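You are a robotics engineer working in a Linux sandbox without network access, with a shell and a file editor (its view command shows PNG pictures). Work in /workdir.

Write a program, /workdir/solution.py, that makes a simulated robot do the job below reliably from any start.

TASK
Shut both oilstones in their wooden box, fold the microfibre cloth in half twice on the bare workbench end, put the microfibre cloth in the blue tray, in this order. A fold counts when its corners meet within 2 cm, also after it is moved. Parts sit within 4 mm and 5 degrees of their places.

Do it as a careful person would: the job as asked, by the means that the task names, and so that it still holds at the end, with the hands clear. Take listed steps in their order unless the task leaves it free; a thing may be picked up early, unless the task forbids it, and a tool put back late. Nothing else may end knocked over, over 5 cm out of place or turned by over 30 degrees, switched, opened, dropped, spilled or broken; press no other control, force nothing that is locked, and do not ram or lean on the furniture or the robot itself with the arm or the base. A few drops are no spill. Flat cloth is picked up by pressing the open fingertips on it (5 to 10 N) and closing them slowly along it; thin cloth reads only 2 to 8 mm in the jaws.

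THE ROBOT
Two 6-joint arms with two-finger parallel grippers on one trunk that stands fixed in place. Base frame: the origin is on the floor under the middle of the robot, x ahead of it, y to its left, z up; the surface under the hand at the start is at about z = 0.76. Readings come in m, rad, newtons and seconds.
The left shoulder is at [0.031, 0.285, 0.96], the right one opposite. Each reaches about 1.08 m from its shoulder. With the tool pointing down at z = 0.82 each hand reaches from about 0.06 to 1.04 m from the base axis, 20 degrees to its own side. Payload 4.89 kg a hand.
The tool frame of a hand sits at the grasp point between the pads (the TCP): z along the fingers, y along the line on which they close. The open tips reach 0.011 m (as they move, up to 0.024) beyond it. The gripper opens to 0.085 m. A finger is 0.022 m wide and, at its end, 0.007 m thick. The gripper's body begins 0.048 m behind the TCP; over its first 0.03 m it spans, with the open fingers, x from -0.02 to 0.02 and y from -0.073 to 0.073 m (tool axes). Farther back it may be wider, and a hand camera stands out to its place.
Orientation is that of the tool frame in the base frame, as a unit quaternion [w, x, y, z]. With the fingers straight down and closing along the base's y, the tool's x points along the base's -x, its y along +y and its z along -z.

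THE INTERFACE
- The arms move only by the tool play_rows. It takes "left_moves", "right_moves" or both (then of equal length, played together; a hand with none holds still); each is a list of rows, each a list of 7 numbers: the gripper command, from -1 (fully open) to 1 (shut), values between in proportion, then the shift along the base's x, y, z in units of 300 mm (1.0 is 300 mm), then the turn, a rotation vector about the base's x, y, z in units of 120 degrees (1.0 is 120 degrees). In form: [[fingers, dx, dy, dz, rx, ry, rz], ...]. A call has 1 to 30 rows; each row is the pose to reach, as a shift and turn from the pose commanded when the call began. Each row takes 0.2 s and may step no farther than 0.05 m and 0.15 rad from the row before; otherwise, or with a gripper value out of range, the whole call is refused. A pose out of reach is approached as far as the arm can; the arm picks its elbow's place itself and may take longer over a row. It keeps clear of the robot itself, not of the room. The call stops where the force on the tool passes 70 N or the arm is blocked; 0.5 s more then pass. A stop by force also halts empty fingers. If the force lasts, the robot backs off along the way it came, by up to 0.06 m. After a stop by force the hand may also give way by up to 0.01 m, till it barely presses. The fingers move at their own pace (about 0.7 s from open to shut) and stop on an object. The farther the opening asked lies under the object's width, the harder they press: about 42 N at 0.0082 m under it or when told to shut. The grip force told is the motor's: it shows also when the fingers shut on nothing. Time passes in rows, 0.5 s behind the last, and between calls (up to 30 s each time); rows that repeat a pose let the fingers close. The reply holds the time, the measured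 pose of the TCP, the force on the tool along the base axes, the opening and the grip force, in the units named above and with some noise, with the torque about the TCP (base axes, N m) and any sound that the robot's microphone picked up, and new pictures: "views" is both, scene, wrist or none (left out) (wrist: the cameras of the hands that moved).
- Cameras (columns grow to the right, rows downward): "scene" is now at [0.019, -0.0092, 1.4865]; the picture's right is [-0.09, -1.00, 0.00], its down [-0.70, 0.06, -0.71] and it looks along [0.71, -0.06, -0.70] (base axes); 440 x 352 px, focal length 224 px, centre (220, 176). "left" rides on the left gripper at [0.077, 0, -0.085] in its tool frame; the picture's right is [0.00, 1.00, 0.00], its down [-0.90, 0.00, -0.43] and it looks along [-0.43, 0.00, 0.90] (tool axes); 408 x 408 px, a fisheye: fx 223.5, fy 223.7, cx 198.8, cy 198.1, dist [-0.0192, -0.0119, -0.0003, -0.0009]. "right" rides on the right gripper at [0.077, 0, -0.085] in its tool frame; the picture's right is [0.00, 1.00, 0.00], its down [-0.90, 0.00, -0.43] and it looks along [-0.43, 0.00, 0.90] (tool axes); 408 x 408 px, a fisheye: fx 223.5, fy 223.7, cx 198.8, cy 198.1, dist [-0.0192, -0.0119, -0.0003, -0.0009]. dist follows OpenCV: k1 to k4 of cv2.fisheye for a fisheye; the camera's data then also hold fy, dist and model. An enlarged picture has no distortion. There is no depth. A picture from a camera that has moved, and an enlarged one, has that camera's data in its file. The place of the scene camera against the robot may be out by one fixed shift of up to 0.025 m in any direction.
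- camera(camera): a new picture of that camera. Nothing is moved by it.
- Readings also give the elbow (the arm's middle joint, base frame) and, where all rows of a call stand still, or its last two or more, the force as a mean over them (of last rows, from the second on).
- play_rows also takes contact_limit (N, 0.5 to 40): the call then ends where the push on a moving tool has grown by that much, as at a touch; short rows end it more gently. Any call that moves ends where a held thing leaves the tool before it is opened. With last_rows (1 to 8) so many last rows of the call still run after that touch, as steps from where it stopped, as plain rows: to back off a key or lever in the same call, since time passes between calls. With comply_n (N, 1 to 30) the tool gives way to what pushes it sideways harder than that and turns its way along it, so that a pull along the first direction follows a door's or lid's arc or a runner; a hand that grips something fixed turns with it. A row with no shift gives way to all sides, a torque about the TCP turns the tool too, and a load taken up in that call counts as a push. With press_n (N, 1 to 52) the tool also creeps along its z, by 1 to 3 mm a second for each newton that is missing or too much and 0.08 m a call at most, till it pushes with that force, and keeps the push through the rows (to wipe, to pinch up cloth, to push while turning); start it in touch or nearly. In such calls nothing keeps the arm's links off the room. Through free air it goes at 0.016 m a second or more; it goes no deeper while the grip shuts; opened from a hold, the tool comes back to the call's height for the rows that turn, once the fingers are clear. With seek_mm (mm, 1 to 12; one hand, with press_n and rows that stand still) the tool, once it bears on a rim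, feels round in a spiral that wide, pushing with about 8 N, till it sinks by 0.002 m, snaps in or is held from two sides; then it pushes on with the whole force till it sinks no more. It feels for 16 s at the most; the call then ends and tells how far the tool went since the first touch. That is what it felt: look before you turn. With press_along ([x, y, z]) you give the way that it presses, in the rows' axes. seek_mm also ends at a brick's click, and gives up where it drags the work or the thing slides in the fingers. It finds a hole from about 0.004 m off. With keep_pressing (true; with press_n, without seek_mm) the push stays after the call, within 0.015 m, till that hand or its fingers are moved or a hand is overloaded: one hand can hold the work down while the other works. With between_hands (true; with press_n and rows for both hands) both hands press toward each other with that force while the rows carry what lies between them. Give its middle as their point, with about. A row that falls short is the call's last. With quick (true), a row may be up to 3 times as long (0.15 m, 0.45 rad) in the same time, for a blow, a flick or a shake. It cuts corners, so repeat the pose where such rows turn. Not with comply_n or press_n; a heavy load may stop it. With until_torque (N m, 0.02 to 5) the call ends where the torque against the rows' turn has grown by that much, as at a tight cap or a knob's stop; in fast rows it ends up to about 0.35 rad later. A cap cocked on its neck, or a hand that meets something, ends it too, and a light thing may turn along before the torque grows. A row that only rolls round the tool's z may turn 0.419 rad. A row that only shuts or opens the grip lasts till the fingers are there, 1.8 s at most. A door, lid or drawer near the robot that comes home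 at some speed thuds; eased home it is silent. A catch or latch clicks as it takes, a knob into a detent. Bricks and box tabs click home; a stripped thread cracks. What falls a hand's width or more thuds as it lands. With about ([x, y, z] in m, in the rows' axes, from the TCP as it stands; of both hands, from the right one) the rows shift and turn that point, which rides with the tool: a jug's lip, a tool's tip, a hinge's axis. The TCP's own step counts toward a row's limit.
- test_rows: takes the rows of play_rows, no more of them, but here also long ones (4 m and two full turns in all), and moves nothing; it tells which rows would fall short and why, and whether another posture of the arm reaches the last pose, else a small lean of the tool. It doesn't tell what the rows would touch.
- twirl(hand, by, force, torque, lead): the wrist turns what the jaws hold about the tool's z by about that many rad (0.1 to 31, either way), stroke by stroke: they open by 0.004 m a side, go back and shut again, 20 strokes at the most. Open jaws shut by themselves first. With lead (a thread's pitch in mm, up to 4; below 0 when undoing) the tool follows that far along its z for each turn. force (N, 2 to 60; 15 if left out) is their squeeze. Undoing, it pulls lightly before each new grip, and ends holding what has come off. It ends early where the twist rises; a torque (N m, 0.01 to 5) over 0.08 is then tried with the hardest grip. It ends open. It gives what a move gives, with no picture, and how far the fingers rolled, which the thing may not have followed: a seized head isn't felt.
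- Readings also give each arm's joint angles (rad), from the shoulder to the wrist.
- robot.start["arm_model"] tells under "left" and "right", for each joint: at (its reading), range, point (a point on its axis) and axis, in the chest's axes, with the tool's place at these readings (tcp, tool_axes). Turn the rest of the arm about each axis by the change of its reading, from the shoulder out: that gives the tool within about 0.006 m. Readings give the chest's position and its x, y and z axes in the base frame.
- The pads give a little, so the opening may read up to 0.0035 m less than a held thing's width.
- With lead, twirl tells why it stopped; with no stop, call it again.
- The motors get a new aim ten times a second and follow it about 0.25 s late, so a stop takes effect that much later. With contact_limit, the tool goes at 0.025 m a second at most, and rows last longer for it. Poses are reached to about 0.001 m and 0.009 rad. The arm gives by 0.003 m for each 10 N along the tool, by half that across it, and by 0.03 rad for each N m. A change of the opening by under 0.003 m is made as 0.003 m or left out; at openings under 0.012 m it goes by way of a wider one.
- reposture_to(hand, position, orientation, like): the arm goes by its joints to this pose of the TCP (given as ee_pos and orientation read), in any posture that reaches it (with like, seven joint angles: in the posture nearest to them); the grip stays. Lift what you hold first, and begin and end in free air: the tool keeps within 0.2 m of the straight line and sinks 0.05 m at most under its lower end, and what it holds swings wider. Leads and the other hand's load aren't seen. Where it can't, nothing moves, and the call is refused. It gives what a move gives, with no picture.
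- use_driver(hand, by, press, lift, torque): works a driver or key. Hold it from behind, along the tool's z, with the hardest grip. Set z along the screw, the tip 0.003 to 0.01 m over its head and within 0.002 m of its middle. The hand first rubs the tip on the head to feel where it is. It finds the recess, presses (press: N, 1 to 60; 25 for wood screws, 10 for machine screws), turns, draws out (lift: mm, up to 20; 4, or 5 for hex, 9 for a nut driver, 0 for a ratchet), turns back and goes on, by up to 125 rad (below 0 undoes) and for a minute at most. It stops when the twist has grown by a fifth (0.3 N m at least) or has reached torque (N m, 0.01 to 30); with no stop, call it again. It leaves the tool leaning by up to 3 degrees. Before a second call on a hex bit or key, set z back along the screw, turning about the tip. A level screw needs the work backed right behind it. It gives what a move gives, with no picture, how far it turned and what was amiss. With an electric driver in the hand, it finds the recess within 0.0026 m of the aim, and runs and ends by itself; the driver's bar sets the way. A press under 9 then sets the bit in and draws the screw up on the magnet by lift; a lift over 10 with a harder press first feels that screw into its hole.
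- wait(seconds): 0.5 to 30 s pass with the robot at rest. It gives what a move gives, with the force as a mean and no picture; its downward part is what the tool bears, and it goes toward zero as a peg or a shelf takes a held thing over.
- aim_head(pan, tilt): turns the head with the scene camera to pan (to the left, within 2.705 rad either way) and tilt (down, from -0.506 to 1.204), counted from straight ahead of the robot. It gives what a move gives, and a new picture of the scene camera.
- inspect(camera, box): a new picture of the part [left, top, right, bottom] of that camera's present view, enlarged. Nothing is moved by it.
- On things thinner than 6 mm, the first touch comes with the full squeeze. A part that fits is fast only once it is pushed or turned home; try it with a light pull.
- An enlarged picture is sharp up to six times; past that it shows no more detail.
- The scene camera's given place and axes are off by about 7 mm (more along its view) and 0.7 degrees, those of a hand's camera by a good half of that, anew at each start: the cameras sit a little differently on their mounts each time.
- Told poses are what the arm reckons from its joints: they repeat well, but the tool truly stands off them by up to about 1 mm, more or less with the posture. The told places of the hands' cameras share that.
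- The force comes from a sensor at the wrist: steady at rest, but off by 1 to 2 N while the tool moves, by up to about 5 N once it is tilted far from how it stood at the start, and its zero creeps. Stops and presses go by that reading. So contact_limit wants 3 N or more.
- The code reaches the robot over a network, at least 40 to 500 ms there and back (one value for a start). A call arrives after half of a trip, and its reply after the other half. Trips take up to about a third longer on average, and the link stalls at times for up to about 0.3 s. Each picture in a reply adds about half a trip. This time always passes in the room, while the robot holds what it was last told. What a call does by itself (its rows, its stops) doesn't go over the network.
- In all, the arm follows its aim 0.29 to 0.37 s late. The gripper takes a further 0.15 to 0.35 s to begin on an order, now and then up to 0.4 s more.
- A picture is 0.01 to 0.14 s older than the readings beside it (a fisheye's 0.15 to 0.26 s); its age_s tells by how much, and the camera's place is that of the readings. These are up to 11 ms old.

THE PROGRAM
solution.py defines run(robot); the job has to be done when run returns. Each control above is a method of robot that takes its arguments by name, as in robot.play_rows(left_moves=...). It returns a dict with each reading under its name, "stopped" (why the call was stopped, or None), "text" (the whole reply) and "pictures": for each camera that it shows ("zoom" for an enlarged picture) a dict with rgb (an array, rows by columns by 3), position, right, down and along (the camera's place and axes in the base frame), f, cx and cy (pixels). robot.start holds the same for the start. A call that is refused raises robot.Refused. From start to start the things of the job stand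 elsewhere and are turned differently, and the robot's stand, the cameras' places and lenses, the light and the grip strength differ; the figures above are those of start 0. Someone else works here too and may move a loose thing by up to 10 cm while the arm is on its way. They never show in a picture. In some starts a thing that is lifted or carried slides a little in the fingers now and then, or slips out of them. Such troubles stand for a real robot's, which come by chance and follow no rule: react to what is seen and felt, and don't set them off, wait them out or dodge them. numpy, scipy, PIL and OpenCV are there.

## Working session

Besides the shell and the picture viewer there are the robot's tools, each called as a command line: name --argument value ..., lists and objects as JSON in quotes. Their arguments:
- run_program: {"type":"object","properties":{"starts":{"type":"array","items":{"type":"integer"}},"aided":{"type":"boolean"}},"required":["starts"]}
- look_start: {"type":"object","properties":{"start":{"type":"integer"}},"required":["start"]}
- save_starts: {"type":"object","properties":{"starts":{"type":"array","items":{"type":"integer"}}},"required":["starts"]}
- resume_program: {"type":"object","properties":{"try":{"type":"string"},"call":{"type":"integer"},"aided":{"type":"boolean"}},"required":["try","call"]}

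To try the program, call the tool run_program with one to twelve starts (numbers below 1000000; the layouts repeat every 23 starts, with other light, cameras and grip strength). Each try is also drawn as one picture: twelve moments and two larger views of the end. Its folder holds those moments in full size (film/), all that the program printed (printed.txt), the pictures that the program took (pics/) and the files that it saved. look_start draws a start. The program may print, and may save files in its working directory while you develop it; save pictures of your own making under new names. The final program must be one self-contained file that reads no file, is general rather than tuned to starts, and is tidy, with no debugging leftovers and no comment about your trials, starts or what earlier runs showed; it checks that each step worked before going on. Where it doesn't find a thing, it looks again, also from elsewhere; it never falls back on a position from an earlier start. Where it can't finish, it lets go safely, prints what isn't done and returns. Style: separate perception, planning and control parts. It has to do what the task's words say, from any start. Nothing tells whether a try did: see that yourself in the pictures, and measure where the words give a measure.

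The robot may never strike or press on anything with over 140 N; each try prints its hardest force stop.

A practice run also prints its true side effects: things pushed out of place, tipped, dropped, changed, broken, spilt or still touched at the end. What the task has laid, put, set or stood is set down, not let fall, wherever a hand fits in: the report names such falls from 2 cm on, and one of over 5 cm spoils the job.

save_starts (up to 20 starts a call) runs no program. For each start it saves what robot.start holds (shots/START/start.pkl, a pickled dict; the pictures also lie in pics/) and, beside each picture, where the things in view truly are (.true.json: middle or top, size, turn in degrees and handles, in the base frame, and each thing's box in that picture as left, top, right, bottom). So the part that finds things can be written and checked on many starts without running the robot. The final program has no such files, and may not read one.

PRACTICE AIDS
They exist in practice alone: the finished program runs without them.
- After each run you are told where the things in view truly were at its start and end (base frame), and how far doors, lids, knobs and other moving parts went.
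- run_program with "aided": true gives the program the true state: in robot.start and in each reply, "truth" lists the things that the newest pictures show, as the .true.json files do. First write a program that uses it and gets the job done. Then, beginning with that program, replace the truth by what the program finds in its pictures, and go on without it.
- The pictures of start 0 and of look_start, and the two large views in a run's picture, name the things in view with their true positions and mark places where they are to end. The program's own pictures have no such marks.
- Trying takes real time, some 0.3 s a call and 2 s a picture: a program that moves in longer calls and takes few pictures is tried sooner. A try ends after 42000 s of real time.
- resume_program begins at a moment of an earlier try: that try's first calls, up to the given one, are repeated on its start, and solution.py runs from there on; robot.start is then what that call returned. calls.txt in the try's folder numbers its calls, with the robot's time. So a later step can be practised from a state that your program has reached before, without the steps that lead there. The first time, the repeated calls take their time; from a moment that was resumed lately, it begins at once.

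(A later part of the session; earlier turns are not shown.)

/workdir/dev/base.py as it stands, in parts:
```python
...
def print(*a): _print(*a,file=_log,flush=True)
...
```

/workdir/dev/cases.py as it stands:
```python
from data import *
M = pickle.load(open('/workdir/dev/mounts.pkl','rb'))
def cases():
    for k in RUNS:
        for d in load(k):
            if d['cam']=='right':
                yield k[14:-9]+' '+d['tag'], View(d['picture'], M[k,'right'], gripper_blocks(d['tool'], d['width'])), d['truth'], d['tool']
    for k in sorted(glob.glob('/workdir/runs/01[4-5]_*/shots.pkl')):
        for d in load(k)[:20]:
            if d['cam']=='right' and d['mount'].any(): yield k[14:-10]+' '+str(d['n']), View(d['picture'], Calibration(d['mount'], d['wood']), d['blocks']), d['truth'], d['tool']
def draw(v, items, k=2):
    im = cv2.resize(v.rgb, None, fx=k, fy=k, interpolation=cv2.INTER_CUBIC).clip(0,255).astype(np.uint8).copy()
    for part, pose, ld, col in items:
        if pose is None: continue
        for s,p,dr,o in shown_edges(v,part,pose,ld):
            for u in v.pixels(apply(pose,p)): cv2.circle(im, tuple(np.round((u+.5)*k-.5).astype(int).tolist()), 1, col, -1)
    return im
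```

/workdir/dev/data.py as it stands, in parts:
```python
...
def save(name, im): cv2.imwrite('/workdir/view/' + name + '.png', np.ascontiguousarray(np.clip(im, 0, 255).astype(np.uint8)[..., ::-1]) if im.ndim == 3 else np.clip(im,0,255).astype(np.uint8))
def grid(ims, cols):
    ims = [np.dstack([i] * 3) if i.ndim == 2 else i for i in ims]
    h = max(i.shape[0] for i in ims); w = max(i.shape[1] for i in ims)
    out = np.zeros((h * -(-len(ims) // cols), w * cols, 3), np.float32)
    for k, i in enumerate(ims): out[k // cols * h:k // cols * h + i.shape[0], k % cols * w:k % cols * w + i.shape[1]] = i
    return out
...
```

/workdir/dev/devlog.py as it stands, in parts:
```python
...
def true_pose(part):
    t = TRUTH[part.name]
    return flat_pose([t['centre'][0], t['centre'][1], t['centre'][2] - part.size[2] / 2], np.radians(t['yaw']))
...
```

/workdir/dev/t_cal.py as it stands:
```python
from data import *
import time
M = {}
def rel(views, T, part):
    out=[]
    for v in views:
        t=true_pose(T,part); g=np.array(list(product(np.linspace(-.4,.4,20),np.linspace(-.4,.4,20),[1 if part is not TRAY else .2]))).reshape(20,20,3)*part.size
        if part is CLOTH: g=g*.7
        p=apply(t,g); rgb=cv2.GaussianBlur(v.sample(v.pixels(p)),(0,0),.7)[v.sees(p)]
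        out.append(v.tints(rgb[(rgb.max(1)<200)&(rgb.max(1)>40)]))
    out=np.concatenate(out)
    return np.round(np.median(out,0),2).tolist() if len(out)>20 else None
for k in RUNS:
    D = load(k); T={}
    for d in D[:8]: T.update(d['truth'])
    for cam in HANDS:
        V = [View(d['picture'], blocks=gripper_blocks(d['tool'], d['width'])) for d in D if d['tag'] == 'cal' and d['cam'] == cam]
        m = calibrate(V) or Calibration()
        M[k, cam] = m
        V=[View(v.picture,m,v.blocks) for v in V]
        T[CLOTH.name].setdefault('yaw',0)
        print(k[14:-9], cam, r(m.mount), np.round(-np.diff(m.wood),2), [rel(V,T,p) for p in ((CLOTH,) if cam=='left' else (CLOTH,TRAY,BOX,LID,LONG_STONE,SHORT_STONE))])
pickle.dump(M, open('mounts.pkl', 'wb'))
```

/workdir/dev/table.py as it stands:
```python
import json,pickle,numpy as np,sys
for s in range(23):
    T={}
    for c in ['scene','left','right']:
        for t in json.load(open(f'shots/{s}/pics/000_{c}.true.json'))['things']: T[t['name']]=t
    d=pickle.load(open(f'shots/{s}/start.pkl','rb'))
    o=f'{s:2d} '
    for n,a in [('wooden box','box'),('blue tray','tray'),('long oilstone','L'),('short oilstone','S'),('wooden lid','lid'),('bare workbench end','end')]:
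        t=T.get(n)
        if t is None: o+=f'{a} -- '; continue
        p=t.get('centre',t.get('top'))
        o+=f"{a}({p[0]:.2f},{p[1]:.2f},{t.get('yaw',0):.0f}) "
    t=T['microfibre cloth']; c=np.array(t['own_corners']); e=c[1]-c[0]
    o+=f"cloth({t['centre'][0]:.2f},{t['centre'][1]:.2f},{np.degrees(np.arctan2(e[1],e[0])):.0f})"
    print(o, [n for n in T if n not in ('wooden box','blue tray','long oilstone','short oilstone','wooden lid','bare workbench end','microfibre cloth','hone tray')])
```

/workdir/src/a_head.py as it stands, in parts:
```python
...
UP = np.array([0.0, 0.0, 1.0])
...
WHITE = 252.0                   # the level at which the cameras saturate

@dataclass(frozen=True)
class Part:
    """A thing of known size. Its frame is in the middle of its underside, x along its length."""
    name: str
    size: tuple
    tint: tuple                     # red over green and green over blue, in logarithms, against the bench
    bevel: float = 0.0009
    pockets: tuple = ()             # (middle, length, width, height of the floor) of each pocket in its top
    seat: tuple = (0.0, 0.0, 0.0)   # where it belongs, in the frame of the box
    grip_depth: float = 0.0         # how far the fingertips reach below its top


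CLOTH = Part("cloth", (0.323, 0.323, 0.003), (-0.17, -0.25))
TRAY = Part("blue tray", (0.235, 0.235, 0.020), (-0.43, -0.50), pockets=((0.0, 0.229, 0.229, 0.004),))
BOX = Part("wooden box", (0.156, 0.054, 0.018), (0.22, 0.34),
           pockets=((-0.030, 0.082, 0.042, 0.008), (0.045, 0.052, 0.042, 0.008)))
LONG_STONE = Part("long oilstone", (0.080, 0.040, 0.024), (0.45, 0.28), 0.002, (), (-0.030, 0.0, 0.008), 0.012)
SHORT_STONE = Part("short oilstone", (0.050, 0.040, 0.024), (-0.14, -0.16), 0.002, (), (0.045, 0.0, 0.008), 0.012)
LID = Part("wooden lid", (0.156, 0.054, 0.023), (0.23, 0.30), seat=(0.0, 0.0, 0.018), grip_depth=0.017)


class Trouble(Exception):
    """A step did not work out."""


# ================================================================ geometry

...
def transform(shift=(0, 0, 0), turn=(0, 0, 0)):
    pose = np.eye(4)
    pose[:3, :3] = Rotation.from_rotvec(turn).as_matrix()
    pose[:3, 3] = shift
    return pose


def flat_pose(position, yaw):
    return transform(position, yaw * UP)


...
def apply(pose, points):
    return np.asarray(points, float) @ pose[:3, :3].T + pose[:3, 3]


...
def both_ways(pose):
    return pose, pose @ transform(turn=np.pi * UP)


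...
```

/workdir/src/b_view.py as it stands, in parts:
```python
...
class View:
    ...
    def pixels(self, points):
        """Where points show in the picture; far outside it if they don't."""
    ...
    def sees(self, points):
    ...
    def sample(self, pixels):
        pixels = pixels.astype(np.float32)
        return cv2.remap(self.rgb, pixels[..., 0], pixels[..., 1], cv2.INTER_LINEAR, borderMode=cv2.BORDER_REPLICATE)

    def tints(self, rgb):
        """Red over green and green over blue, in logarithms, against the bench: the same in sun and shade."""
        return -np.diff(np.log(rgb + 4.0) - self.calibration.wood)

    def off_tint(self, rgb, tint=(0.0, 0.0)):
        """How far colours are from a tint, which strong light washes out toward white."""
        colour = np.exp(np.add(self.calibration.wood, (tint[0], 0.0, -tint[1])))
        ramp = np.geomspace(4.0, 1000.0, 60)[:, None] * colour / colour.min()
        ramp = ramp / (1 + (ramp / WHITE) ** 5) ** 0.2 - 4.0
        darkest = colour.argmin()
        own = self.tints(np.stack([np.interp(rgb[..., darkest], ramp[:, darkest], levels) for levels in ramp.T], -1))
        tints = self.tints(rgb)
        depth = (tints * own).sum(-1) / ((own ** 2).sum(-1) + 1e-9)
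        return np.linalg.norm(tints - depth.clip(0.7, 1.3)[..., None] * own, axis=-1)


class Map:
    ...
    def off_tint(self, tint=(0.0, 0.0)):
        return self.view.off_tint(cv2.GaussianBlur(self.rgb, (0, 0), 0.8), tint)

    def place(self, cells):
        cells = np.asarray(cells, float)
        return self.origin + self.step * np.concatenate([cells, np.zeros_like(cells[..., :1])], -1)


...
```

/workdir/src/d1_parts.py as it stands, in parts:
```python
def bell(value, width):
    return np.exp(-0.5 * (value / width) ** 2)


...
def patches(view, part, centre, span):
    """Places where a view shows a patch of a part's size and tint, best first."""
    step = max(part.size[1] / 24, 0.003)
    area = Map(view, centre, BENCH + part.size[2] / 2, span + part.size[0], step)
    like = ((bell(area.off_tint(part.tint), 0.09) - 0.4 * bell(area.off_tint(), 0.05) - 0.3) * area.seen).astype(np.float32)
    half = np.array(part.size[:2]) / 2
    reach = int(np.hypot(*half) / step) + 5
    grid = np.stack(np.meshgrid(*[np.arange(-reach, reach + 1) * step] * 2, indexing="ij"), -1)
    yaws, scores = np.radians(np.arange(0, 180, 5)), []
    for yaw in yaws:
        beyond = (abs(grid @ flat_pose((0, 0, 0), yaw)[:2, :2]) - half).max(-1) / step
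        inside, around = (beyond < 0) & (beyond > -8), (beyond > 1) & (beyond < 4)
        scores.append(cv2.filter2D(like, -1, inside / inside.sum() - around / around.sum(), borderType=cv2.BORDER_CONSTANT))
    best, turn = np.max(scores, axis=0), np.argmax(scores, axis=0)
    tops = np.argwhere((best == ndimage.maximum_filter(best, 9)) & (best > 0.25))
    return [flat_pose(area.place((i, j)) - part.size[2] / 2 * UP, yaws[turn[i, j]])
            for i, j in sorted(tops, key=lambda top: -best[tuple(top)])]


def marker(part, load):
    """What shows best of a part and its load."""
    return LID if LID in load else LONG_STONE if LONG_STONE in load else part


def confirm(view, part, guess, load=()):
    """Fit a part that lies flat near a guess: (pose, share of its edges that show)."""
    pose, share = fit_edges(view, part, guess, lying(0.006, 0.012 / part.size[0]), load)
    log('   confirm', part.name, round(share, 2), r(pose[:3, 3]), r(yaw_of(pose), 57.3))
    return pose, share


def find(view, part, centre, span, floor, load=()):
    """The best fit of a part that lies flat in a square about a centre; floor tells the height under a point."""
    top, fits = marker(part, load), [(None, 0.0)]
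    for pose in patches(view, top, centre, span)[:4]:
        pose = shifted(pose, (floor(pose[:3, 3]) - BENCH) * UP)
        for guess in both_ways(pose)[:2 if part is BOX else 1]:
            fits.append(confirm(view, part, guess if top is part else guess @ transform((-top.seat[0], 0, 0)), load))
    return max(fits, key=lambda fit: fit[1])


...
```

```bash
cd /workdir && sed -i 's/CLOTH = Part("cloth"/CLOTH = Part("microfibre cloth"/' src/a_head.py && cd dev && python t_cal.py
```

```text
012_start11 left [0.5, 5.8, -1.6, 8.4, 1.5, -1.6] [0.15 0.24] [[-0.18000000715255737, -0.27000001072883606]]
012_start11 right [3.5, 4.4, -3.2, -10.5, -4.2, -8.6] [0.05 0.18] [[-0.1599999964237213, -0.23000000417232513], [-0.11999999731779099, -0.25], [0.20999999344348907, 0.3400000035762787], [0.2199999988079071, 0.3100000023841858], [0.46000000834465027, 0.2800000011920929], [-0.10999999940395355, -0.12999999523162842]]
012_start4 left [-0.6, -3.4, -2.2, -8.0, -4.3, -0.2] [0.13 0.19] [[-0.17000000178813934, -0.25]]
012_start4 right [4.7, -1.6, -2.9, 0.0, -5.4, -0.7] [0.14 0.18] [[-0.17000000178813934, -0.25], [-0.09000000357627869, -0.18000000715255737], [0.2199999988079071, 0.33000001311302185], [0.23000000417232513, 0.3400000035762787], [0.44999998807907104, 0.27000001072883606], [-0.11999999731779099, -0.15000000596046448]]
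013_start0 left [-1.7, 1.4, 5.4, -1.6, 5.1, -1.4] [0.19 0.22] [[-0.12999999523162842, -0.1899999976158142]]
013_start0 right [-0.8, -0.7, -1.0, 10.4, -13.3, 4.2] [0.21 0.26] [[-0.1599999964237213, -0.23000000417232513], [-0.2199999988079071, -0.30000001192092896], [0.1899999976158142, 0.41999998688697815], [0.23000000417232513, 0.38999998569488525], [0.41999998688697815, 0.25], [-0.15000000596046448, -0.15000000596046448]]
013_start14 left [-2.0, 1.5, 4.6, -3.0, -11.1, 8.0] [0.22 0.23] [[-0.17000000178813934, -0.25999999046325684]]
013_start14 right [-2.9, 0.9, 6.3, 2.2, 5.5, -1.2] [0.2  0.21] [[-0.18000000715255737, -0.25], [-0.14000000059604645, -0.2199999988079071], [0.23000000417232513, 0.3400000035762787], [0.23000000417232513, 0.3400000035762787], [0.46000000834465027, 0.2800000011920929], [-0.12999999523162842, -0.15000000596046448]]
013_start16 left [-3.3, -0.6, 2.1, -2.1, 2.7, 0.8] [0.11 0.09] [[-0.12999999523162842, -0.20999999344348907]]
013_start16 right [-1.5, 2.5, 1.0, 6.0, 1.6, 1.1] [0.18 0.17] [[-0.17000000178813934, -0.23999999463558197], [-0.28999999165534973, -0.36000001430511475], [0.25, 0.38999998569488525], [0.2800000011920929, 0.4099999964237213], None, None]
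013_start18 left [-3.9, 2.7, 2.2, -5.2, 6.0, -1.7] [0.24 0.25] [[-0.18000000715255737, -0.25999999046325684]]
013_start18 right [-4.2, 4.1, -7.0, -3.8, -2.9, -1.0] [0.22 0.24] [[-0.17000000178813934, -0.25], [-0.12999999523162842, -0.23000000417232513], [0.23999999463558197, 0.3799999952316284], [0.23999999463558197, 0.3499999940395355], [0.46000000834465027, 0.28999999165534973], [-0.12999999523162842, -0.15000000596046448]]
013_start28 left [-3.8, 4.7, 4.6, 5.9, -1.3, 5.9] [0.1  0.13] [[-0.15000000596046448, -0.23999999463558197]]
013_start28 right [-1.3, 0.6, -1.3, 5.3, -5.0, 0.6] [0.12 0.13] [[-0.17000000178813934, -0.23999999463558197], [-0.12999999523162842, -0.25999999046325684], [0.20999999344348907, 0.3499999940395355], [0.23000000417232513, 0.3199999928474426], [0.46000000834465027, 0.28999999165534973], [-0.10999999940395355, -0.12999999523162842]]
013_start36 left [-8.1, -1.3, 1.5, -10.0, -1.5, -5.9] [0.08 0.07] [[-0.17000000178813934, -0.23000000417232513]]
013_start36 right [1.6, -0.1, 2.7, 8.7, 1.4, -0.4] [0.13 0.09] [[-0.1599999964237213, -0.20999999344348907], [-0.1599999964237213, -0.3100000023841858], [0.2199999988079071, 0.36000001430511475], [0.23999999463558197, 0.3400000035762787], [0.47999998927116394, 0.28999999165534973], [-0.10000000149011612, -0.10999999940395355]]
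013_start44 left [5.3, -1.8, -9.9, 0.9, 2.7, 1.3] [0.08 0.15] [[-0.1599999964237213, -0.23999999463558197]]
013_start44 right [1.0, -0.2, -2.0, 4.2, 1.0, 0.2] [0.14 0.23] [[-0.18000000715255737, -0.27000001072883606], [-0.15000000596046448, -0.27000001072883606], [0.20999999344348907, 0.3400000035762787], [0.2199999988079071, 0.36000001430511475], [0.4300000071525574, 0.27000001072883606], [-0.14000000059604645, -0.17000000178813934]]
013_start49 left [2.3, 0.8, 2.0, -1.2, 8.2, -5.3] [0.14 0.19] [[-0.1599999964237213, -0.23999999463558197]]
013_start49 right [1.1, 2.2, -3.5, 1.6, -3.2, 6.0] [0.14 0.2 ] [[-0.17000000178813934, -0.25999999046325684], [-0.20999999344348907, -0.33000001311302185], [0.23000000417232513, 0.3799999952316284], [0.20999999344348907, 0.3400000035762787], [0.41999998688697815, 0.25999999046325684], None]
```

```bash
cd /workdir/dev && cat > t4.py <<'E'
from cases import *
ims=[]
for n,v,T,_ in cases():
    if n.split()[1] in('cal',) and TRAY.name in T and len(ims)<8 and n.split()[0] in ('012_start4','013_start18'):
        t=true_pose(T,TRAY); ims.append(draw(v,[(TRAY,t,(),(0,255,0))],1))
        g=np.array(list(product(np.linspace(-.4,.4,20),np.linspace(-.4,.4,20),[.2]))).reshape(20,20,3)*TRAY.size
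        p=apply(t,g); rgb=v.sample(v.pixels(p))[v.sees(p)]
        if len(rgb): print(n,T[TRAY.name]['centre'],len(rgb),np.percentile(v.tints(rgb),[10,30,50,70],axis=0).T.round(2).tolist())
save('out',grid(ims,4))
E
python t4.py; time python t_find.py 2>&1 | cut -c1-260
```

```text
012_start4 cal [0.775, -0.377, 0.77] 400 [[-0.46, -0.4, -0.31, 0.2], [-0.54, -0.5, -0.43, 0.22]]
012_start4 cal [0.775, -0.377, 0.77] 373 [[-0.45, -0.4, -0.29, 0.2], [-0.53, -0.5, -0.44, 0.26]]
012_start4 cal [0.775, -0.377, 0.77] 400 [[-0.46, -0.39, -0.13, 0.22], [-0.54, -0.49, -0.22, 0.26]]
012_start4 cal [0.775, -0.377, 0.77] 390 [[-0.46, -0.4, -0.13, 0.22], [-0.53, -0.49, -0.15, 0.27]]
013_start18 cal [0.64, -0.319, 0.77] 400 [[-0.45, -0.38, -0.3, 0.21], [-0.54, -0.5, -0.44, 0.23]]
013_start18 cal [0.64, -0.319, 0.77] 353 [[-0.44, -0.39, -0.28, 0.17], [-0.53, -0.49, -0.44, 0.23]]
013_start18 cal [0.64, -0.319, 0.77] 399 [[-0.47, -0.38, -0.17, 0.21], [-0.54, -0.49, -0.2, 0.24]]
013_start18 cal [0.64, -0.319, 0.77] 367 [[-0.47, -0.41, -0.2, 0.21], [-0.54, -0.5, -0.38, 0.26]]
blue tray 0 25 15
[[0.43, 0.44, 0.49, 0.56], [0.03, 0.37, 2.17, 3.29], [0.14, 0.16, 0.45, 0.56]]
bad [[0.36, 96.98, 1.34], [0.34, 65.26, 0.5], [0.34, 96.53, 0.93], [0.31, 76.14, 1.59], [0.3, 74.16, 0.92], [0.28, 95.8, 0.71]]
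wooden box 0 26 168
[[0.54, 0.57, 0.68, 0.75], [0.1, 0.17, 0.62, 2.91], [0.04, 0.07, 0.08, 0.14]]
bad [[0.68, 1.68, 178.65], [0.66, 1.82, 178.98], [0.64, 0.46, 178.63], [0.64, 0.33, 178.75], [0.64, 0.46, 178.52], [0.64, 0.12, 178.45]]
  miss wooden box 012_start11 side short oilstone [(0.5, 71.0), (0.49, 8.1), (0.17, 55.6), (0.15, 20.2), (0.15, 51.1), (0.18, 73.3), (0.02, 201.8), (0.03, 166.4)]
  miss wooden box 013_start36 side short oilstone [(0.11, 77.3), (0.1, 60.7), (0.2, 217.7), (0.45, 227.8)]
  miss wooden box 013_start49 side short oilstone [(0.19, 33.9), (0.19, 8.3), (0.12, 72.0), (0.12, 51.0)]
wooden box 1 21 135
[[0.56, 0.59, 0.66, 0.8], [0.12, 0.21, 0.76, 2.68], [0.09, 0.09, 0.25, 0.45]]
bad [[0.61, 59.32, 178.86], [0.54, 58.78, 178.74], [0.53, 59.66, 178.61], [0.51, 58.36, 178.74], [0.5, 71.01, 177.91], [0.49, 8.09, 0.73]]
  miss wooden box 013_start14 after short oilstone [(0.66, 0.8), (0.63, 59.7), (0.11, 235.1), (0.03, 178.6), (0.03, 221.0), (0.07, 166.4), (0.08, 204.0), (0.05, 232.0)]
wooden box 2 9 56
[[0.6, 0.63, 0.71, 0.81], [0.34, 0.41, 0.73, 1.9], [0.04, 0.07, 0.18, 0.37]]
bad [[0.68, 59.62, 178.94], [0.63, 59.69, 178.42], [0.56, 59.05, 178.97], [0.53, 58.61, 178.67], [0.53, 58.64, 178.68], [0.52, 59.72, 178.91]]
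long oilstone 0 51 133
[[0.68, 0.72, 0.87, 0.96], [0.07, 0.19, 0.72, 2.37], [0.07, 0.21, 0.38, 0.91]]
bad [[0.68, 180.17, 8.3], [0.64, 134.79, 3.7], [0.62, 109.66, 3.52], [0.6, 133.97, 3.52], [0.58, 117.61, 0.82], [0.58, 118.2, 0.36]]
  miss short oilstone 012_start11 pre wooden lid [(0.44, 5.5), (0.37, 172.5)]
  miss short oilstone 013_start0 pre long oilstone [(0.36, 213.3), (0.27, 103.8), (0.38, 103.4), (0.23, 176.2)]
  miss short oilstone 013_start14 box [(0.36, 117.6), (0.32, 104.7), (0.46, 7.3), (0.47, 7.2)]
  miss short oilstone 013_start14 after long oilstone [(0.32, 117.9), (0.47, 7.4), (0.29, 100.3), (0.47, 7.2)]
  miss short oilstone 013_start16 pre long oilstone [(0.46, 7.6), (0.39, 6.0)]
  miss short oilstone 013_start49 cal [(0.38, 200.8), (0.47, 6.6), (0.22, 224.0), (0.22, 262.2)]
  miss short oilstone 014_start0 34 [(0.29, 220.1), (0.36, 102.4), (0.3, 112.3), (0.4, 7.4)]
  miss short oilstone 014_start12 18 [(0.44, 3.9)]
short oilstone 0 41 123
[[0.7, 0.75, 0.88, 0.94], [0.12, 0.15, 0.77, 1.79], [0.28, 0.3, 0.5, 0.9]]
bad [[0.57, 139.84, 82.66], [0.55, 212.61, 64.86], [0.53, 124.01, 82.89], [0.53, 179.94, 83.05], [0.52, 200.21, 9.35], [0.52, 140.14, 3.68]]
  miss wooden lid 012_start11 cal [(0.62, 2.1), (0.74, 283.6), (0.23, 207.4), (0.3, 72.0)]
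  miss wooden lid 013_start49 cal [(0.68, 0.8), (0.69, 243.6), (0.37, 279.0), (0.35, 311.4)]
  miss wooden lid 014_start0 26 [(0.62, 0.6), (0.62, 239.2), (0.34, 71.7), (0.33, 66.0)]
wooden lid 0 50 145
[[0.56, 0.62, 0.76, 0.94], [0.17, 0.23, 0.89, 2.12], [-0.11, 0.04, 0.35, 0.58]]
bad [[0.74, 283.56, 15.67], [0.69, 243.57, 79.32], [0.68, 283.51, 15.53], [0.63, 225.6, 26.1], [0.63, 242.94, 80.65], [0.62, 239.18, 6.1]]
0.25614077718848854
real	1m0.652s
user	1m51.660s
sys	0m1.589s
```

View /workdir/view/out.png

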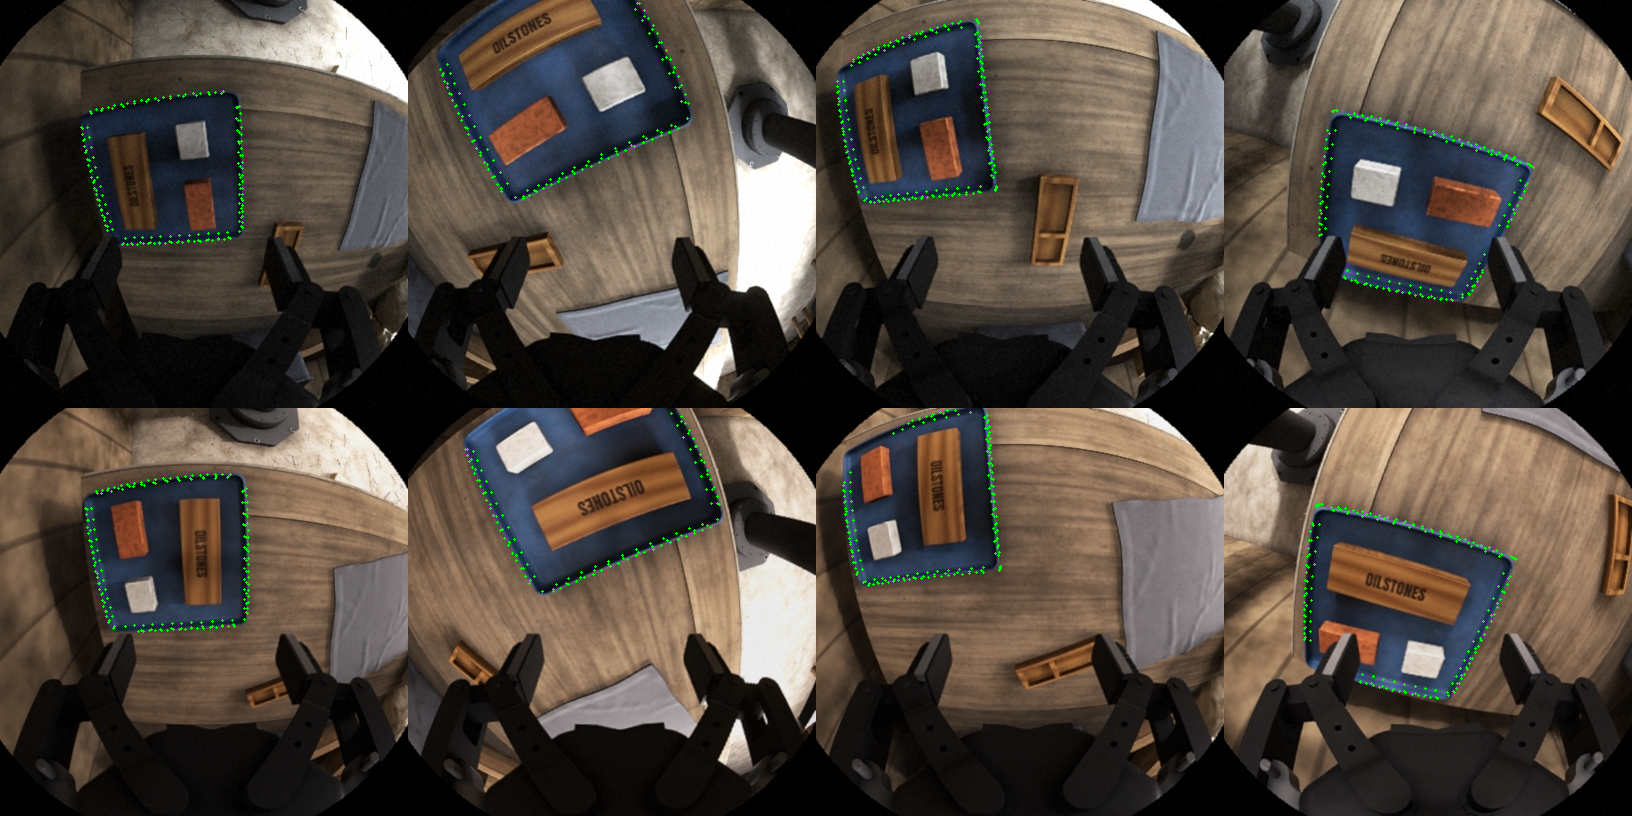

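```bash
cd /workdir && python - <<'E'
s=open('src/d1_parts.py').read()
old=s[s.index('    best, turn = np.max(scores'):s.index('def marker')]
new='''    scores = np.array(scores)
    tops = np.argwhere((scores == ndimage.maximum_filter(scores, (15, 9, 9), mode="wrap")) & (scores > 0.25))
    return [flat_pose(area.place(top[1:]) - part.size[2] / 2 * UP, yaws[top[0]])
            for top in sorted(tops, key=lambda top: -scores[tuple(top)])]


'''
s=s.replace(old,new).replace('patches(view, top, centre, span)[:4]','patches(view, top, centre, span)[:5]')
open('src/d1_parts.py','w').write(s)
E
python dev/table.py; cd dev; time python t_find.py 2>&1 | cut -c1-260 | grep -A12 "^long"
```

```text
 0 box(0.89,-0.12,80) tray(0.69,-0.32,-91) L(0.64,-0.27,-89) S(0.64,-0.37,-89) lid(0.74,-0.31,-93) end(0.71,-0.04,-90) cloth(0.77,0.16,-89) []
 1 box(0.86,-0.16,-32) tray(0.67,-0.38,-178) L(0.71,-0.33,-176) S(0.61,-0.34,-176) lid(0.67,-0.43,-180) end(0.71,-0.14,-90) cloth(0.75,0.06,-96) []
 2 box(0.88,-0.13,65) tray(0.65,-0.30,-84) L(0.59,-0.26,-82) S(0.61,-0.36,-82) lid(0.70,-0.29,-86) end(0.71,-0.04,-90) cloth(0.74,0.16,-86) []
 3 box(0.83,-0.28,-92) tray(0.61,-0.32,169) L(0.66,-0.28,171) S(0.56,-0.26,171) lid(0.60,-0.37,167) end(0.66,-0.09,-90) cloth(0.66,0.08,-88) ['charger clip jaw', 'charger clip', 'charger lead', 'old battery charger']
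 4 box(0.94,-0.17,-3) tray(0.78,-0.38,-175) L(0.82,-0.32,-173) S(0.72,-0.33,-173) lid(0.79,-0.43,-177) end(0.81,-0.09,-90) cloth(0.79,0.14,-90) []
 5 box(0.87,-0.03,-7) tray(0.65,-0.32,-93) L(0.60,-0.26,-91) S(0.60,-0.37,-91) lid(0.70,-0.31,-95) end(0.71,-0.04,-90) cloth(0.73,0.19,-88) ['charger clip jaw', 'charger clip']
 6 box(0.91,-0.18,-90) tray(0.65,-0.32,-87) L(0.59,-0.27,-85) S(0.60,-0.37,-85) lid(0.69,-0.31,-89) end(0.71,-0.04,-90) cloth(0.68,0.15,-89) []
 7 box(0.94,-0.18,-102) tray(0.71,-0.32,-90) L(0.66,-0.27,-88) S(0.66,-0.37,-88) lid(0.76,-0.31,-92) end(0.76,-0.04,-90) cloth(0.84,0.18,-86) []
 8 box(0.82,-0.13,-23) tray(0.55,-0.33,5) L(0.51,-0.38,7) S(0.61,-0.37,7) lid(0.54,-0.28,3) end(0.61,-0.04,-90) cloth(0.60,0.14,-92) []
 9 box(0.89,-0.11,10) tray(0.70,-0.33,-90) L(0.65,-0.28,-88) S(0.65,-0.38,-88) lid(0.75,-0.32,-92) end(0.76,-0.04,-90) cloth(0.82,0.17,-93) []
10 box(0.85,-0.09,56) tray(0.68,-0.32,-89) L(0.63,-0.27,-87) S(0.63,-0.37,-87) lid(0.73,-0.31,-91) end(0.71,-0.04,-90) cloth(0.73,0.20,-87) []
11 box(0.91,-0.07,-75) tray(0.71,-0.32,-89) L(0.66,-0.27,-87) S(0.67,-0.37,-87) lid(0.77,-0.31,-91) end(0.76,-0.04,-90) cloth(0.82,0.20,-87) []
12 box(0.90,-0.14,-12) tray(0.83,-0.40,-170) L(0.88,-0.34,-168) S(0.77,-0.36,-168) lid(0.85,-0.45,-172) end(0.76,-0.14,-90) cloth(0.81,0.07,-87) ['charger clip jaw', 'charger clip', 'charger lead']
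13 box(0.91,-0.23,65) tray(0.64,-0.31,-86) L(0.59,-0.27,-84) S(0.60,-0.37,-84) lid(0.69,-0.30,-88) end(0.71,-0.04,-90) cloth(0.76,0.13,-81) []
14 box(0.92,-0.15,7) tray(0.91,-0.36,93) L(0.96,-0.41,95) S(0.95,-0.30,95) lid(0.86,-0.37,91) end(0.76,-0.09,-90) cloth(0.77,0.13,-87) []
15 box(0.86,-0.15,71) tray(0.65,-0.32,-2) L(0.60,-0.36,-1) S(0.70,-0.37,0) lid(0.65,-0.27,-4) end(0.71,-0.04,-90) cloth(0.69,0.17,-90) ['charger clip jaw', 'charger clip', 'charger lead', 'old battery charger']
16 box(0.94,-0.19,-68) tray -- L(0.94,-0.47,93) S(0.94,-0.37,93) lid(0.84,-0.43,89) end(0.81,-0.14,-90) cloth(0.80,0.08,-86) []
17 box(0.90,-0.08,92) tray(0.70,-0.32,-87) L(0.65,-0.27,-85) S(0.66,-0.37,-85) lid(0.75,-0.31,-89) end(0.71,-0.04,-90) cloth(0.70,0.20,-88) []
18 box(0.92,-0.09,-66) tray(0.64,-0.32,4) L(0.59,-0.37,6) S(0.70,-0.36,6) lid(0.63,-0.27,2) end(0.71,-0.04,-90) cloth(0.76,0.16,-72) []
19 box(0.93,-0.26,37) tray(0.69,-0.37,-89) L(0.64,-0.32,-87) S(0.65,-0.42,-87) lid(0.74,-0.36,-91) end(0.76,-0.09,-90) cloth(0.78,0.09,-94) []
20 box(0.91,-0.19,165) tray(0.65,-0.41,-85) L(0.60,-0.36,-83) S(0.61,-0.47,-83) lid(0.70,-0.40,-87) end(0.71,-0.14,-90) cloth(0.70,0.07,-82) []
21 box(0.88,-0.08,-21) tray(0.74,-0.30,-85) L(0.69,-0.26,-83) S(0.70,-0.36,-83) lid(0.79,-0.29,-87) end(0.76,-0.04,-90) cloth(0.76,0.18,-91) []
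22 box(0.91,-0.12,135) tray(0.70,-0.32,-2) L(0.64,-0.37,0) S(0.75,-0.37,0) lid(0.69,-0.27,-4) end(0.71,-0.04,-90) cloth(0.73,0.20,-85) []
long oilstone 0 51 171
[[0.68, 0.72, 0.87, 0.96], [0.07, 0.19, 0.72, 2.37], [0.07, 0.21, 0.35, 0.91]]
bad [[0.68, 180.17, 8.3], [0.64, 134.79, 3.7], [0.62, 109.66, 3.52], [0.61, 175.04, 10.61], [0.6, 133.97, 3.52], [0.58, 117.61, 0.82]]
  miss short oilstone 013_start0 pre long oilstone [(0.36, 213.3), (0.28, 215.1), (0.27, 103.8), (0.29, 110.2), (0.38, 103.4)]
  miss short oilstone 013_start14 box [(0.36, 117.6), (0.32, 104.7), (0.46, 7.3), (0.47, 7.2), (0.29, 124.5)]
  miss short oilstone 014_start0 34 [(0.29, 220.1), (0.26, 216.7), (0.36, 102.4), (0.3, 112.3), (0.26, 105.8)]
short oilstone 0 46 173
[[0.7, 0.75, 0.87, 0.94], [0.12, 0.15, 0.81, 1.9], [0.27, 0.3, 0.4, 0.49]]
bad [[0.57, 180.09, 6.06], [0.55, 212.61, 64.86], [0.53, 124.01, 82.89], [0.53, 4.61, 88.24], [0.53, 179.94, 83.05], [0.53, 6.56, 89.46]]
  miss wooden lid 012_start11 cal [(0.62, 2.1), (0.74, 283.6), (0.12, 234.3), (0.23, 207.4), (0.15, 56.3)]
  miss wooden lid 013_start49 cal [(0.68, 0.8), (0.69, 243.6), (0.37, 279.0), (0.35, 311.4), (0.32, 66.6)]
  miss wooden lid 014_start0 26 [(0.62, 0.6), (0.62, 239.2), (0.34, 71.7), (0.33, 66.0), (0.22, 221.9)]
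wooden lid 0 50 196
real	1m21.189s
user	2m26.717s
sys	0m2.259s
```

```bash
cd /workdir/dev && cat > t2.py <<'E'
from cases import *
C={n:(v,T) for n,v,T,_ in cases()}
ims=[]
for n,part in (('013_start0 pre long oilstone',SHORT_STONE),('014_start0 34',SHORT_STONE),('014_start0 28',SHORT_STONE),('014_start0 28',LONG_STONE)):
    v,T=C[n]; t=true_pose(T,part)
    ims.append(draw(v,[(part,t,(),(0,255,0))],1)); s=cv2.GaussianBlur(v.rgb,(0,0),1)
    ims.append(255*bell(v.off_tint(s,part.tint),.09)); ims.append(255*bell(v.off_tint(s),.05)); ims.append(255*bell(v.off_tint(s,TRAY.tint),.09))
    u=v.pixels(t[:3,3]+[0,0,.024]).astype(int)
    print(n, confirm(v,part,t,())[1], s[u[1],u[0]], s[u[1]-45,u[0]+45], v.calibration.wood)
save('out',grid(ims,4))
E
python t2.py
```

```text
013_start0 pre long oilstone 0.6292580259779126 [242.83235 232.38351 210.04327] [201.44237 219.83704 237.9206 ] [4.5332603 4.3225274 4.0626297]
014_start0 34 0.740192959059387 [226.5899  218.55669 198.29042] [183.85887 201.67497 217.06203] [5.2009945 5.0022573 4.6907387]
014_start0 28 0.7436135582752282 [225.31377 226.91368 227.56104] [57.93888 67.90208 85.01198] [5.2009945 5.0022573 4.6907387]
014_start0 28 0.7111160475743219 [224.34789 200.88916 147.03671] [222.25528 210.09871 176.41632] [5.2009945 5.0022573 4.6907387]
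```

View /workdir/view/out.png

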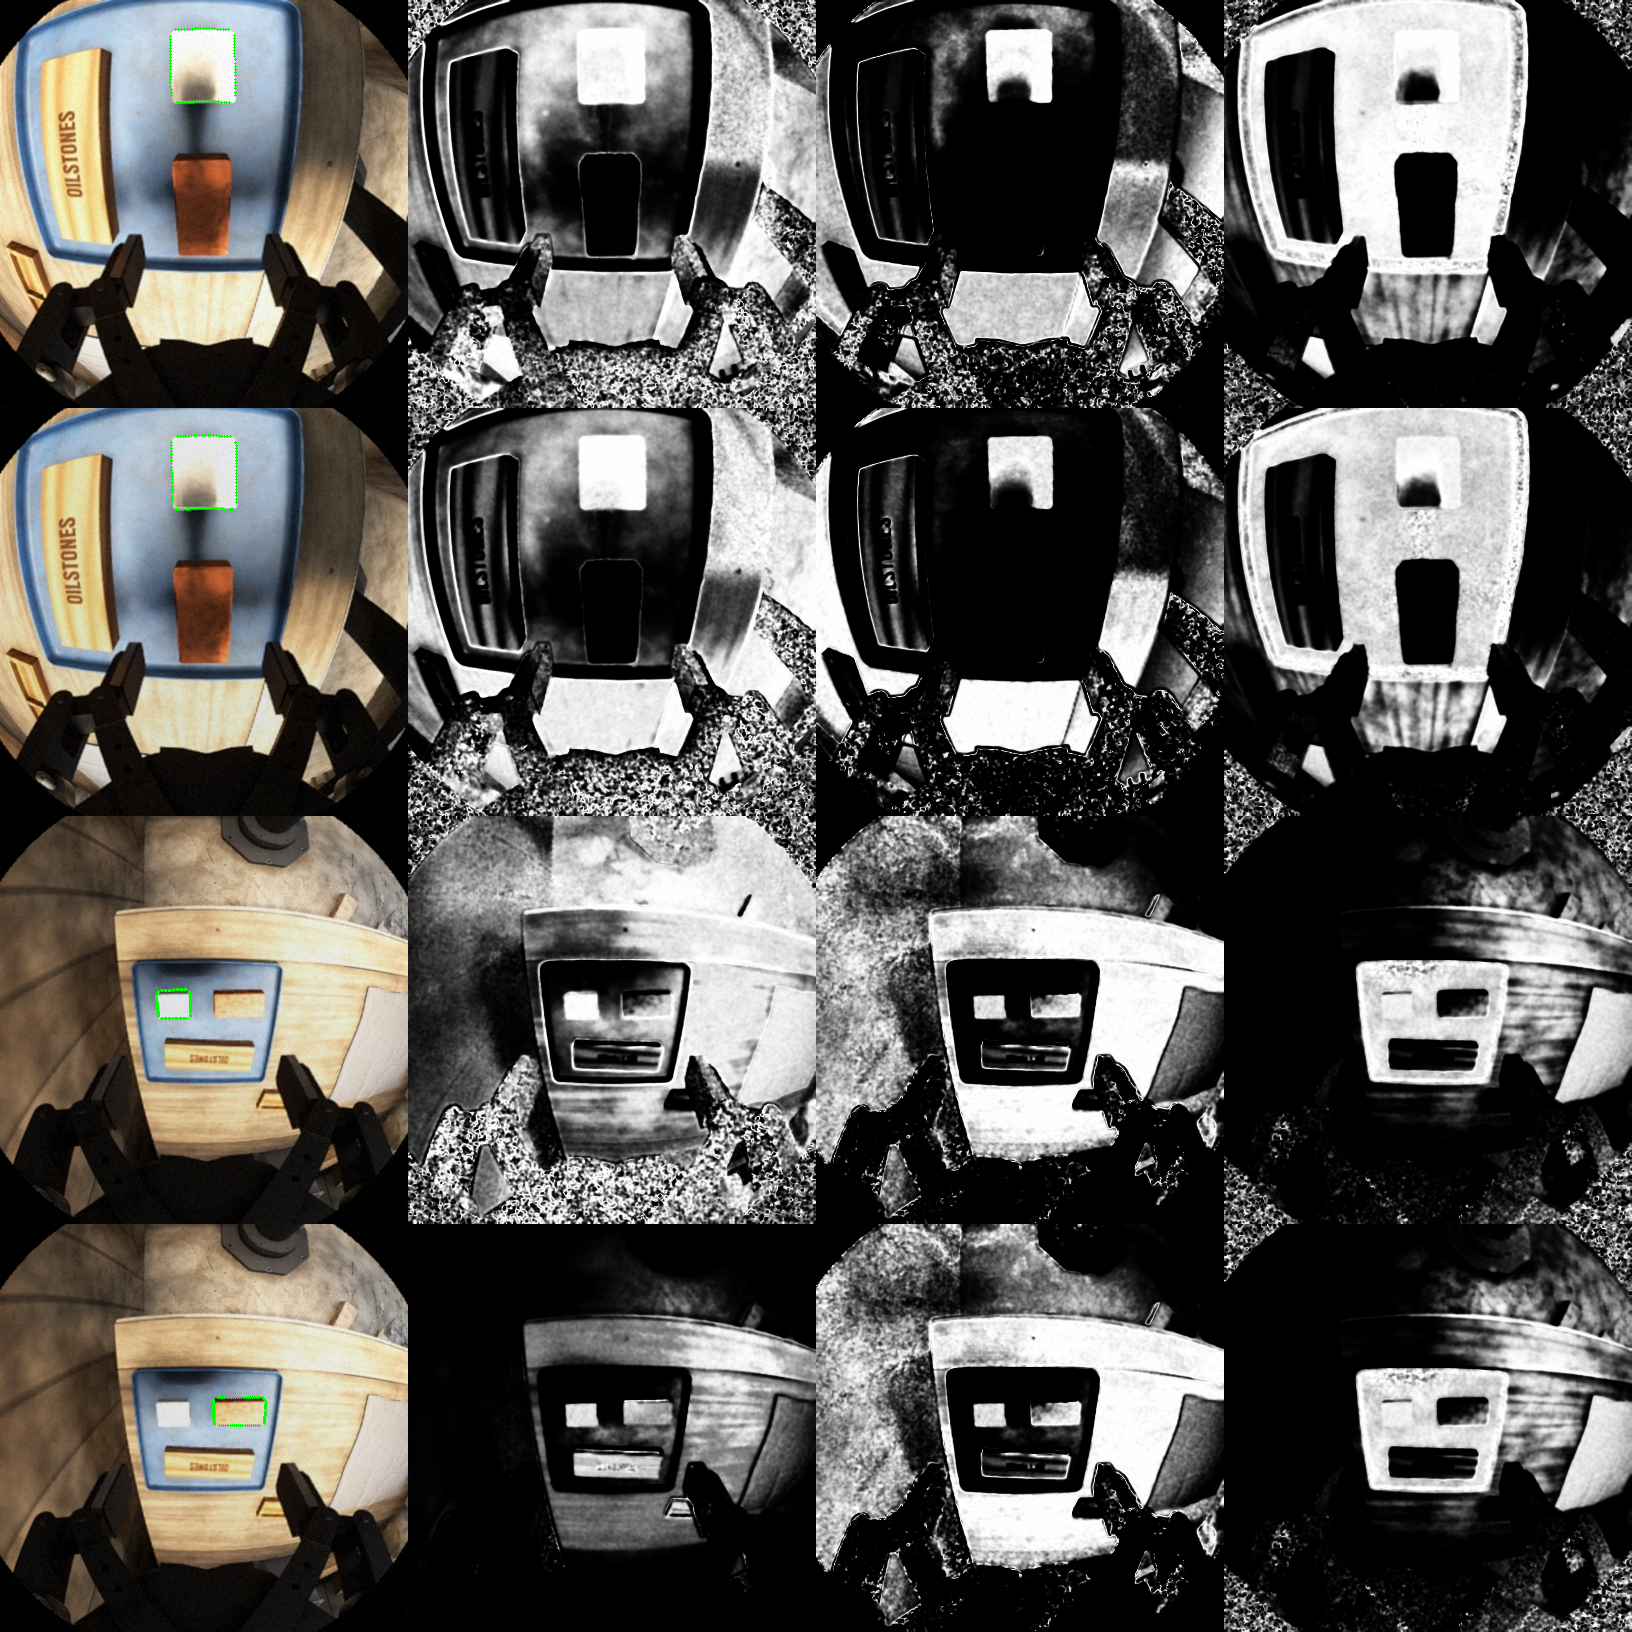

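```bash
cd /workdir && python - <<'E'
s=open('src/b_view.py').read()
old=s[s.index('        colour = np.exp(np.add('):s.index('        tints = self.tints(rgb)\n')]
new='''        colour = np.exp(np.add(self.calibration.wood, (tint[0], 0.0, -tint[1])))
        darkest = np.minimum(rgb.min(-1) + 4.0, 0.96 * WHITE)
        light = darkest / (1 - (darkest / WHITE) ** 5) ** 0.2 / colour[rgb.argmin(-1)]
        full = light[..., None] * colour
        own = self.tints(full / (1 + (full / WHITE) ** 5) ** 0.2 - 4.0)
'''
s=s.replace(old,new)
open('src/b_view.py','w').write(s)
s=open('src/d1_parts.py').read()
old=s[s.index('    scores = np.array(scores)'):s.index('def marker')]
new='''    best, turn = np.max(scores, axis=0), np.argmax(scores, axis=0)
    tops = np.argwhere((best == ndimage.maximum_filter(best, 9)) & (best > 0.2))
    return [flat_pose(area.place((i, j)) - part.size[2] / 2 * UP, yaws[turn[i, j]])
            for i, j in sorted(tops, key=lambda top: -best[tuple(top)])]


'''
s=s.replace(old,new).replace('patches(view, top, centre, span)[:5]','patches(view, top, centre, span)[:4]')
s=s.replace('''        for guess in both_ways(pose)[:2 if part is BOX else 1]:
''','''        for turn in {0.0, part.mistakable}:
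            guess = pose @ transform(turn=turn * UP)
''')
open('src/d1_parts.py','w').write(s)
s=open('src/a_head.py').read()
old=s[s.index('@dataclass(frozen=True)'):s.index('class Trouble')]
new='''@dataclass(frozen=True)
class Part:
    """A thing of known size. Its frame is in the middle of its underside, x along its length."""
    name: str
    size: tuple
    tint: tuple                     # red over green and green over blue, in logarithms, against the bench
    evidence: float = 0.0           # the share of its edges that must show before it counts as seen
    mistakable: float = 0.0         # the turn that leaves it looking much the same
    bevel: float = 0.0009
    pockets: tuple = ()             # (middle, length, width, height of the floor) of each pocket in its top
    seat: tuple = (0.0, 0.0, 0.0)   # where it belongs, in the frame of the box
    grip_depth: float = 0.0         # how far the fingertips reach below its top


CLOTH = Part("microfibre cloth", (0.323, 0.323, 0.003), (-0.165, -0.245))
TRAY = Part("blue tray", (0.235, 0.235, 0.020), (-0.43, -0.50), 0.38, pockets=((0.0, 0.229, 0.229, 0.004),))
BOX = Part("wooden box", (0.156, 0.054, 0.018), (0.22, 0.35), 0.52, np.pi,
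           pockets=((-0.030, 0.082, 0.042, 0.008), (0.045, 0.052, 0.042, 0.008)))
LONG_STONE = Part("long oilstone", (0.080, 0.040, 0.024), (0.45, 0.28), 0.66,
                  bevel=0.002, seat=(-0.030, 0.0, 0.008), grip_depth=0.012)
SHORT_STONE = Part("short oilstone", (0.050, 0.040, 0.024), (-0.125, -0.145), 0.62, np.pi / 2,
                   bevel=0.002, seat=(0.045, 0.0, 0.008), grip_depth=0.012)
LID = Part("wooden lid", (0.156, 0.054, 0.023), (0.23, 0.34), 0.54, seat=(0.0, 0.0, 0.018), grip_depth=0.017)


'''
s=s.replace(old,new)
open('src/a_head.py','w').write(s)
E
cd dev; time python t_find.py 2>&1 | cut -c1-260
```

```text
blue tray 0 25 11
[[0.4, 0.41, 0.47, 0.56], [0.6, 0.71, 2.19, 4.62], [0.11, 0.13, 0.44, 0.56]]
bad [[0.37, 96.98, 1.3], [0.34, 96.94, 1.46], [0.3, 65.53, 0.34], [0.23, 95.11, 2.17], [0.21, 53.1, 0.2], [0.2, 344.1, 3.07]]
  miss wooden box 013_start0 side long oilstone [(0.57, 1.6), (0.54, 2.3), (0.28, 51.5), (0.28, 51.6), (0.17, 49.2), (0.24, 69.0), (0.15, 43.2), (0.16, 43.7)]
wooden box 0 26 182
[[0.54, 0.57, 0.68, 0.75], [0.1, 0.17, 0.62, 2.9], [0.03, 0.05, 0.08, 0.14]]
bad [[0.68, 1.67, 178.65], [0.66, 1.82, 178.98], [0.64, 0.33, 178.76], [0.64, 0.47, 178.51], [0.64, 0.45, 178.63], [0.63, 0.11, 178.45]]
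  miss wooden box 012_start11 side short oilstone [(0.5, 71.0), (0.49, 8.1), (0.17, 55.5), (0.15, 20.2), (0.15, 51.1), (0.18, 73.3), (0.02, 201.8), (0.03, 166.3)]
  miss wooden box 013_start36 side short oilstone [(0.11, 77.2), (0.1, 60.8), (0.2, 217.7), (0.44, 227.8), (0.05, 148.6), (0.05, 152.9), (0.1, 98.5), (0.13, 47.2)]
  miss wooden box 013_start49 side short oilstone [(0.18, 33.8), (0.19, 8.3), (0.12, 72.0), (0.12, 51.0), (0.07, 99.4), (0.15, 50.1), (0.07, 213.3), (0.05, 176.4)]
wooden box 1 21 167
[[0.56, 0.58, 0.66, 0.8], [0.11, 0.21, 0.75, 2.67], [0.09, 0.09, 0.25, 0.46]]
bad [[0.61, 59.32, 178.86], [0.54, 58.78, 178.75], [0.53, 59.66, 178.61], [0.5, 58.36, 178.76], [0.5, 71.01, 177.92], [0.49, 8.09, 0.73]]
  miss wooden box 013_start14 after short oilstone [(0.66, 0.8), (0.63, 59.7), (0.1, 236.0), (0.03, 178.5), (0.05, 209.9), (0.07, 166.4), (0.11, 204.4), (0.05, 231.8)]
wooden box 2 9 60
[[0.6, 0.63, 0.7, 0.81], [0.34, 0.41, 0.74, 1.9], [0.04, 0.07, 0.18, 0.34]]
bad [[0.68, 59.62, 178.94], [0.63, 59.69, 178.42], [0.55, 59.05, 178.96], [0.53, 58.61, 178.68], [0.53, 58.64, 178.68], [0.52, 59.73, 178.91]]
long oilstone 0 51 146
[[0.68, 0.75, 0.88, 0.96], [0.07, 0.18, 0.71, 2.37], [0.16, 0.21, 0.39, 0.66]]
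bad [[0.68, 180.17, 8.3], [0.64, 134.79, 3.7], [0.62, 109.67, 3.52], [0.61, 252.6, 61.04], [0.6, 133.97, 3.52], [0.58, 171.91, 7.12]]
short oilstone 0 49 293
[[0.71, 0.75, 0.87, 0.95], [0.15, 0.21, 0.78, 1.96], [0.06, 0.19, 0.4, 0.48]]
bad [[0.7, 122.45, 85.86], [0.66, 97.95, 0.76], [0.64, 119.42, 1.26], [0.63, 116.66, 3.58], [0.63, 145.79, 6.8], [0.6, 124.09, 0.56]]
  miss wooden lid 012_start11 cal [(0.62, 2.1), (0.74, 283.6), (0.23, 207.3), (0.5, 294.6)]
  miss wooden lid 013_start49 cal [(0.68, 0.8), (0.7, 243.6), (0.38, 279.0), (0.36, 311.3)]
  miss wooden lid 014_start0 26 [(0.62, 0.6), (0.62, 239.2), (0.34, 71.7), (0.22, 221.9)]
wooden lid 0 50 149
[[0.55, 0.62, 0.75, 0.94], [0.17, 0.23, 0.91, 2.12], [-0.12, 0.02, 0.36, 0.74]]
bad [[0.74, 283.55, 15.67], [0.7, 243.63, 79.05], [0.68, 283.51, 15.52], [0.63, 224.94, 27.76], [0.62, 239.2, 6.1], [0.62, 225.58, 26.07]]
0.3042700616722433
real	1m12.123s
user	2m10.950s
sys	0m1.937s
```

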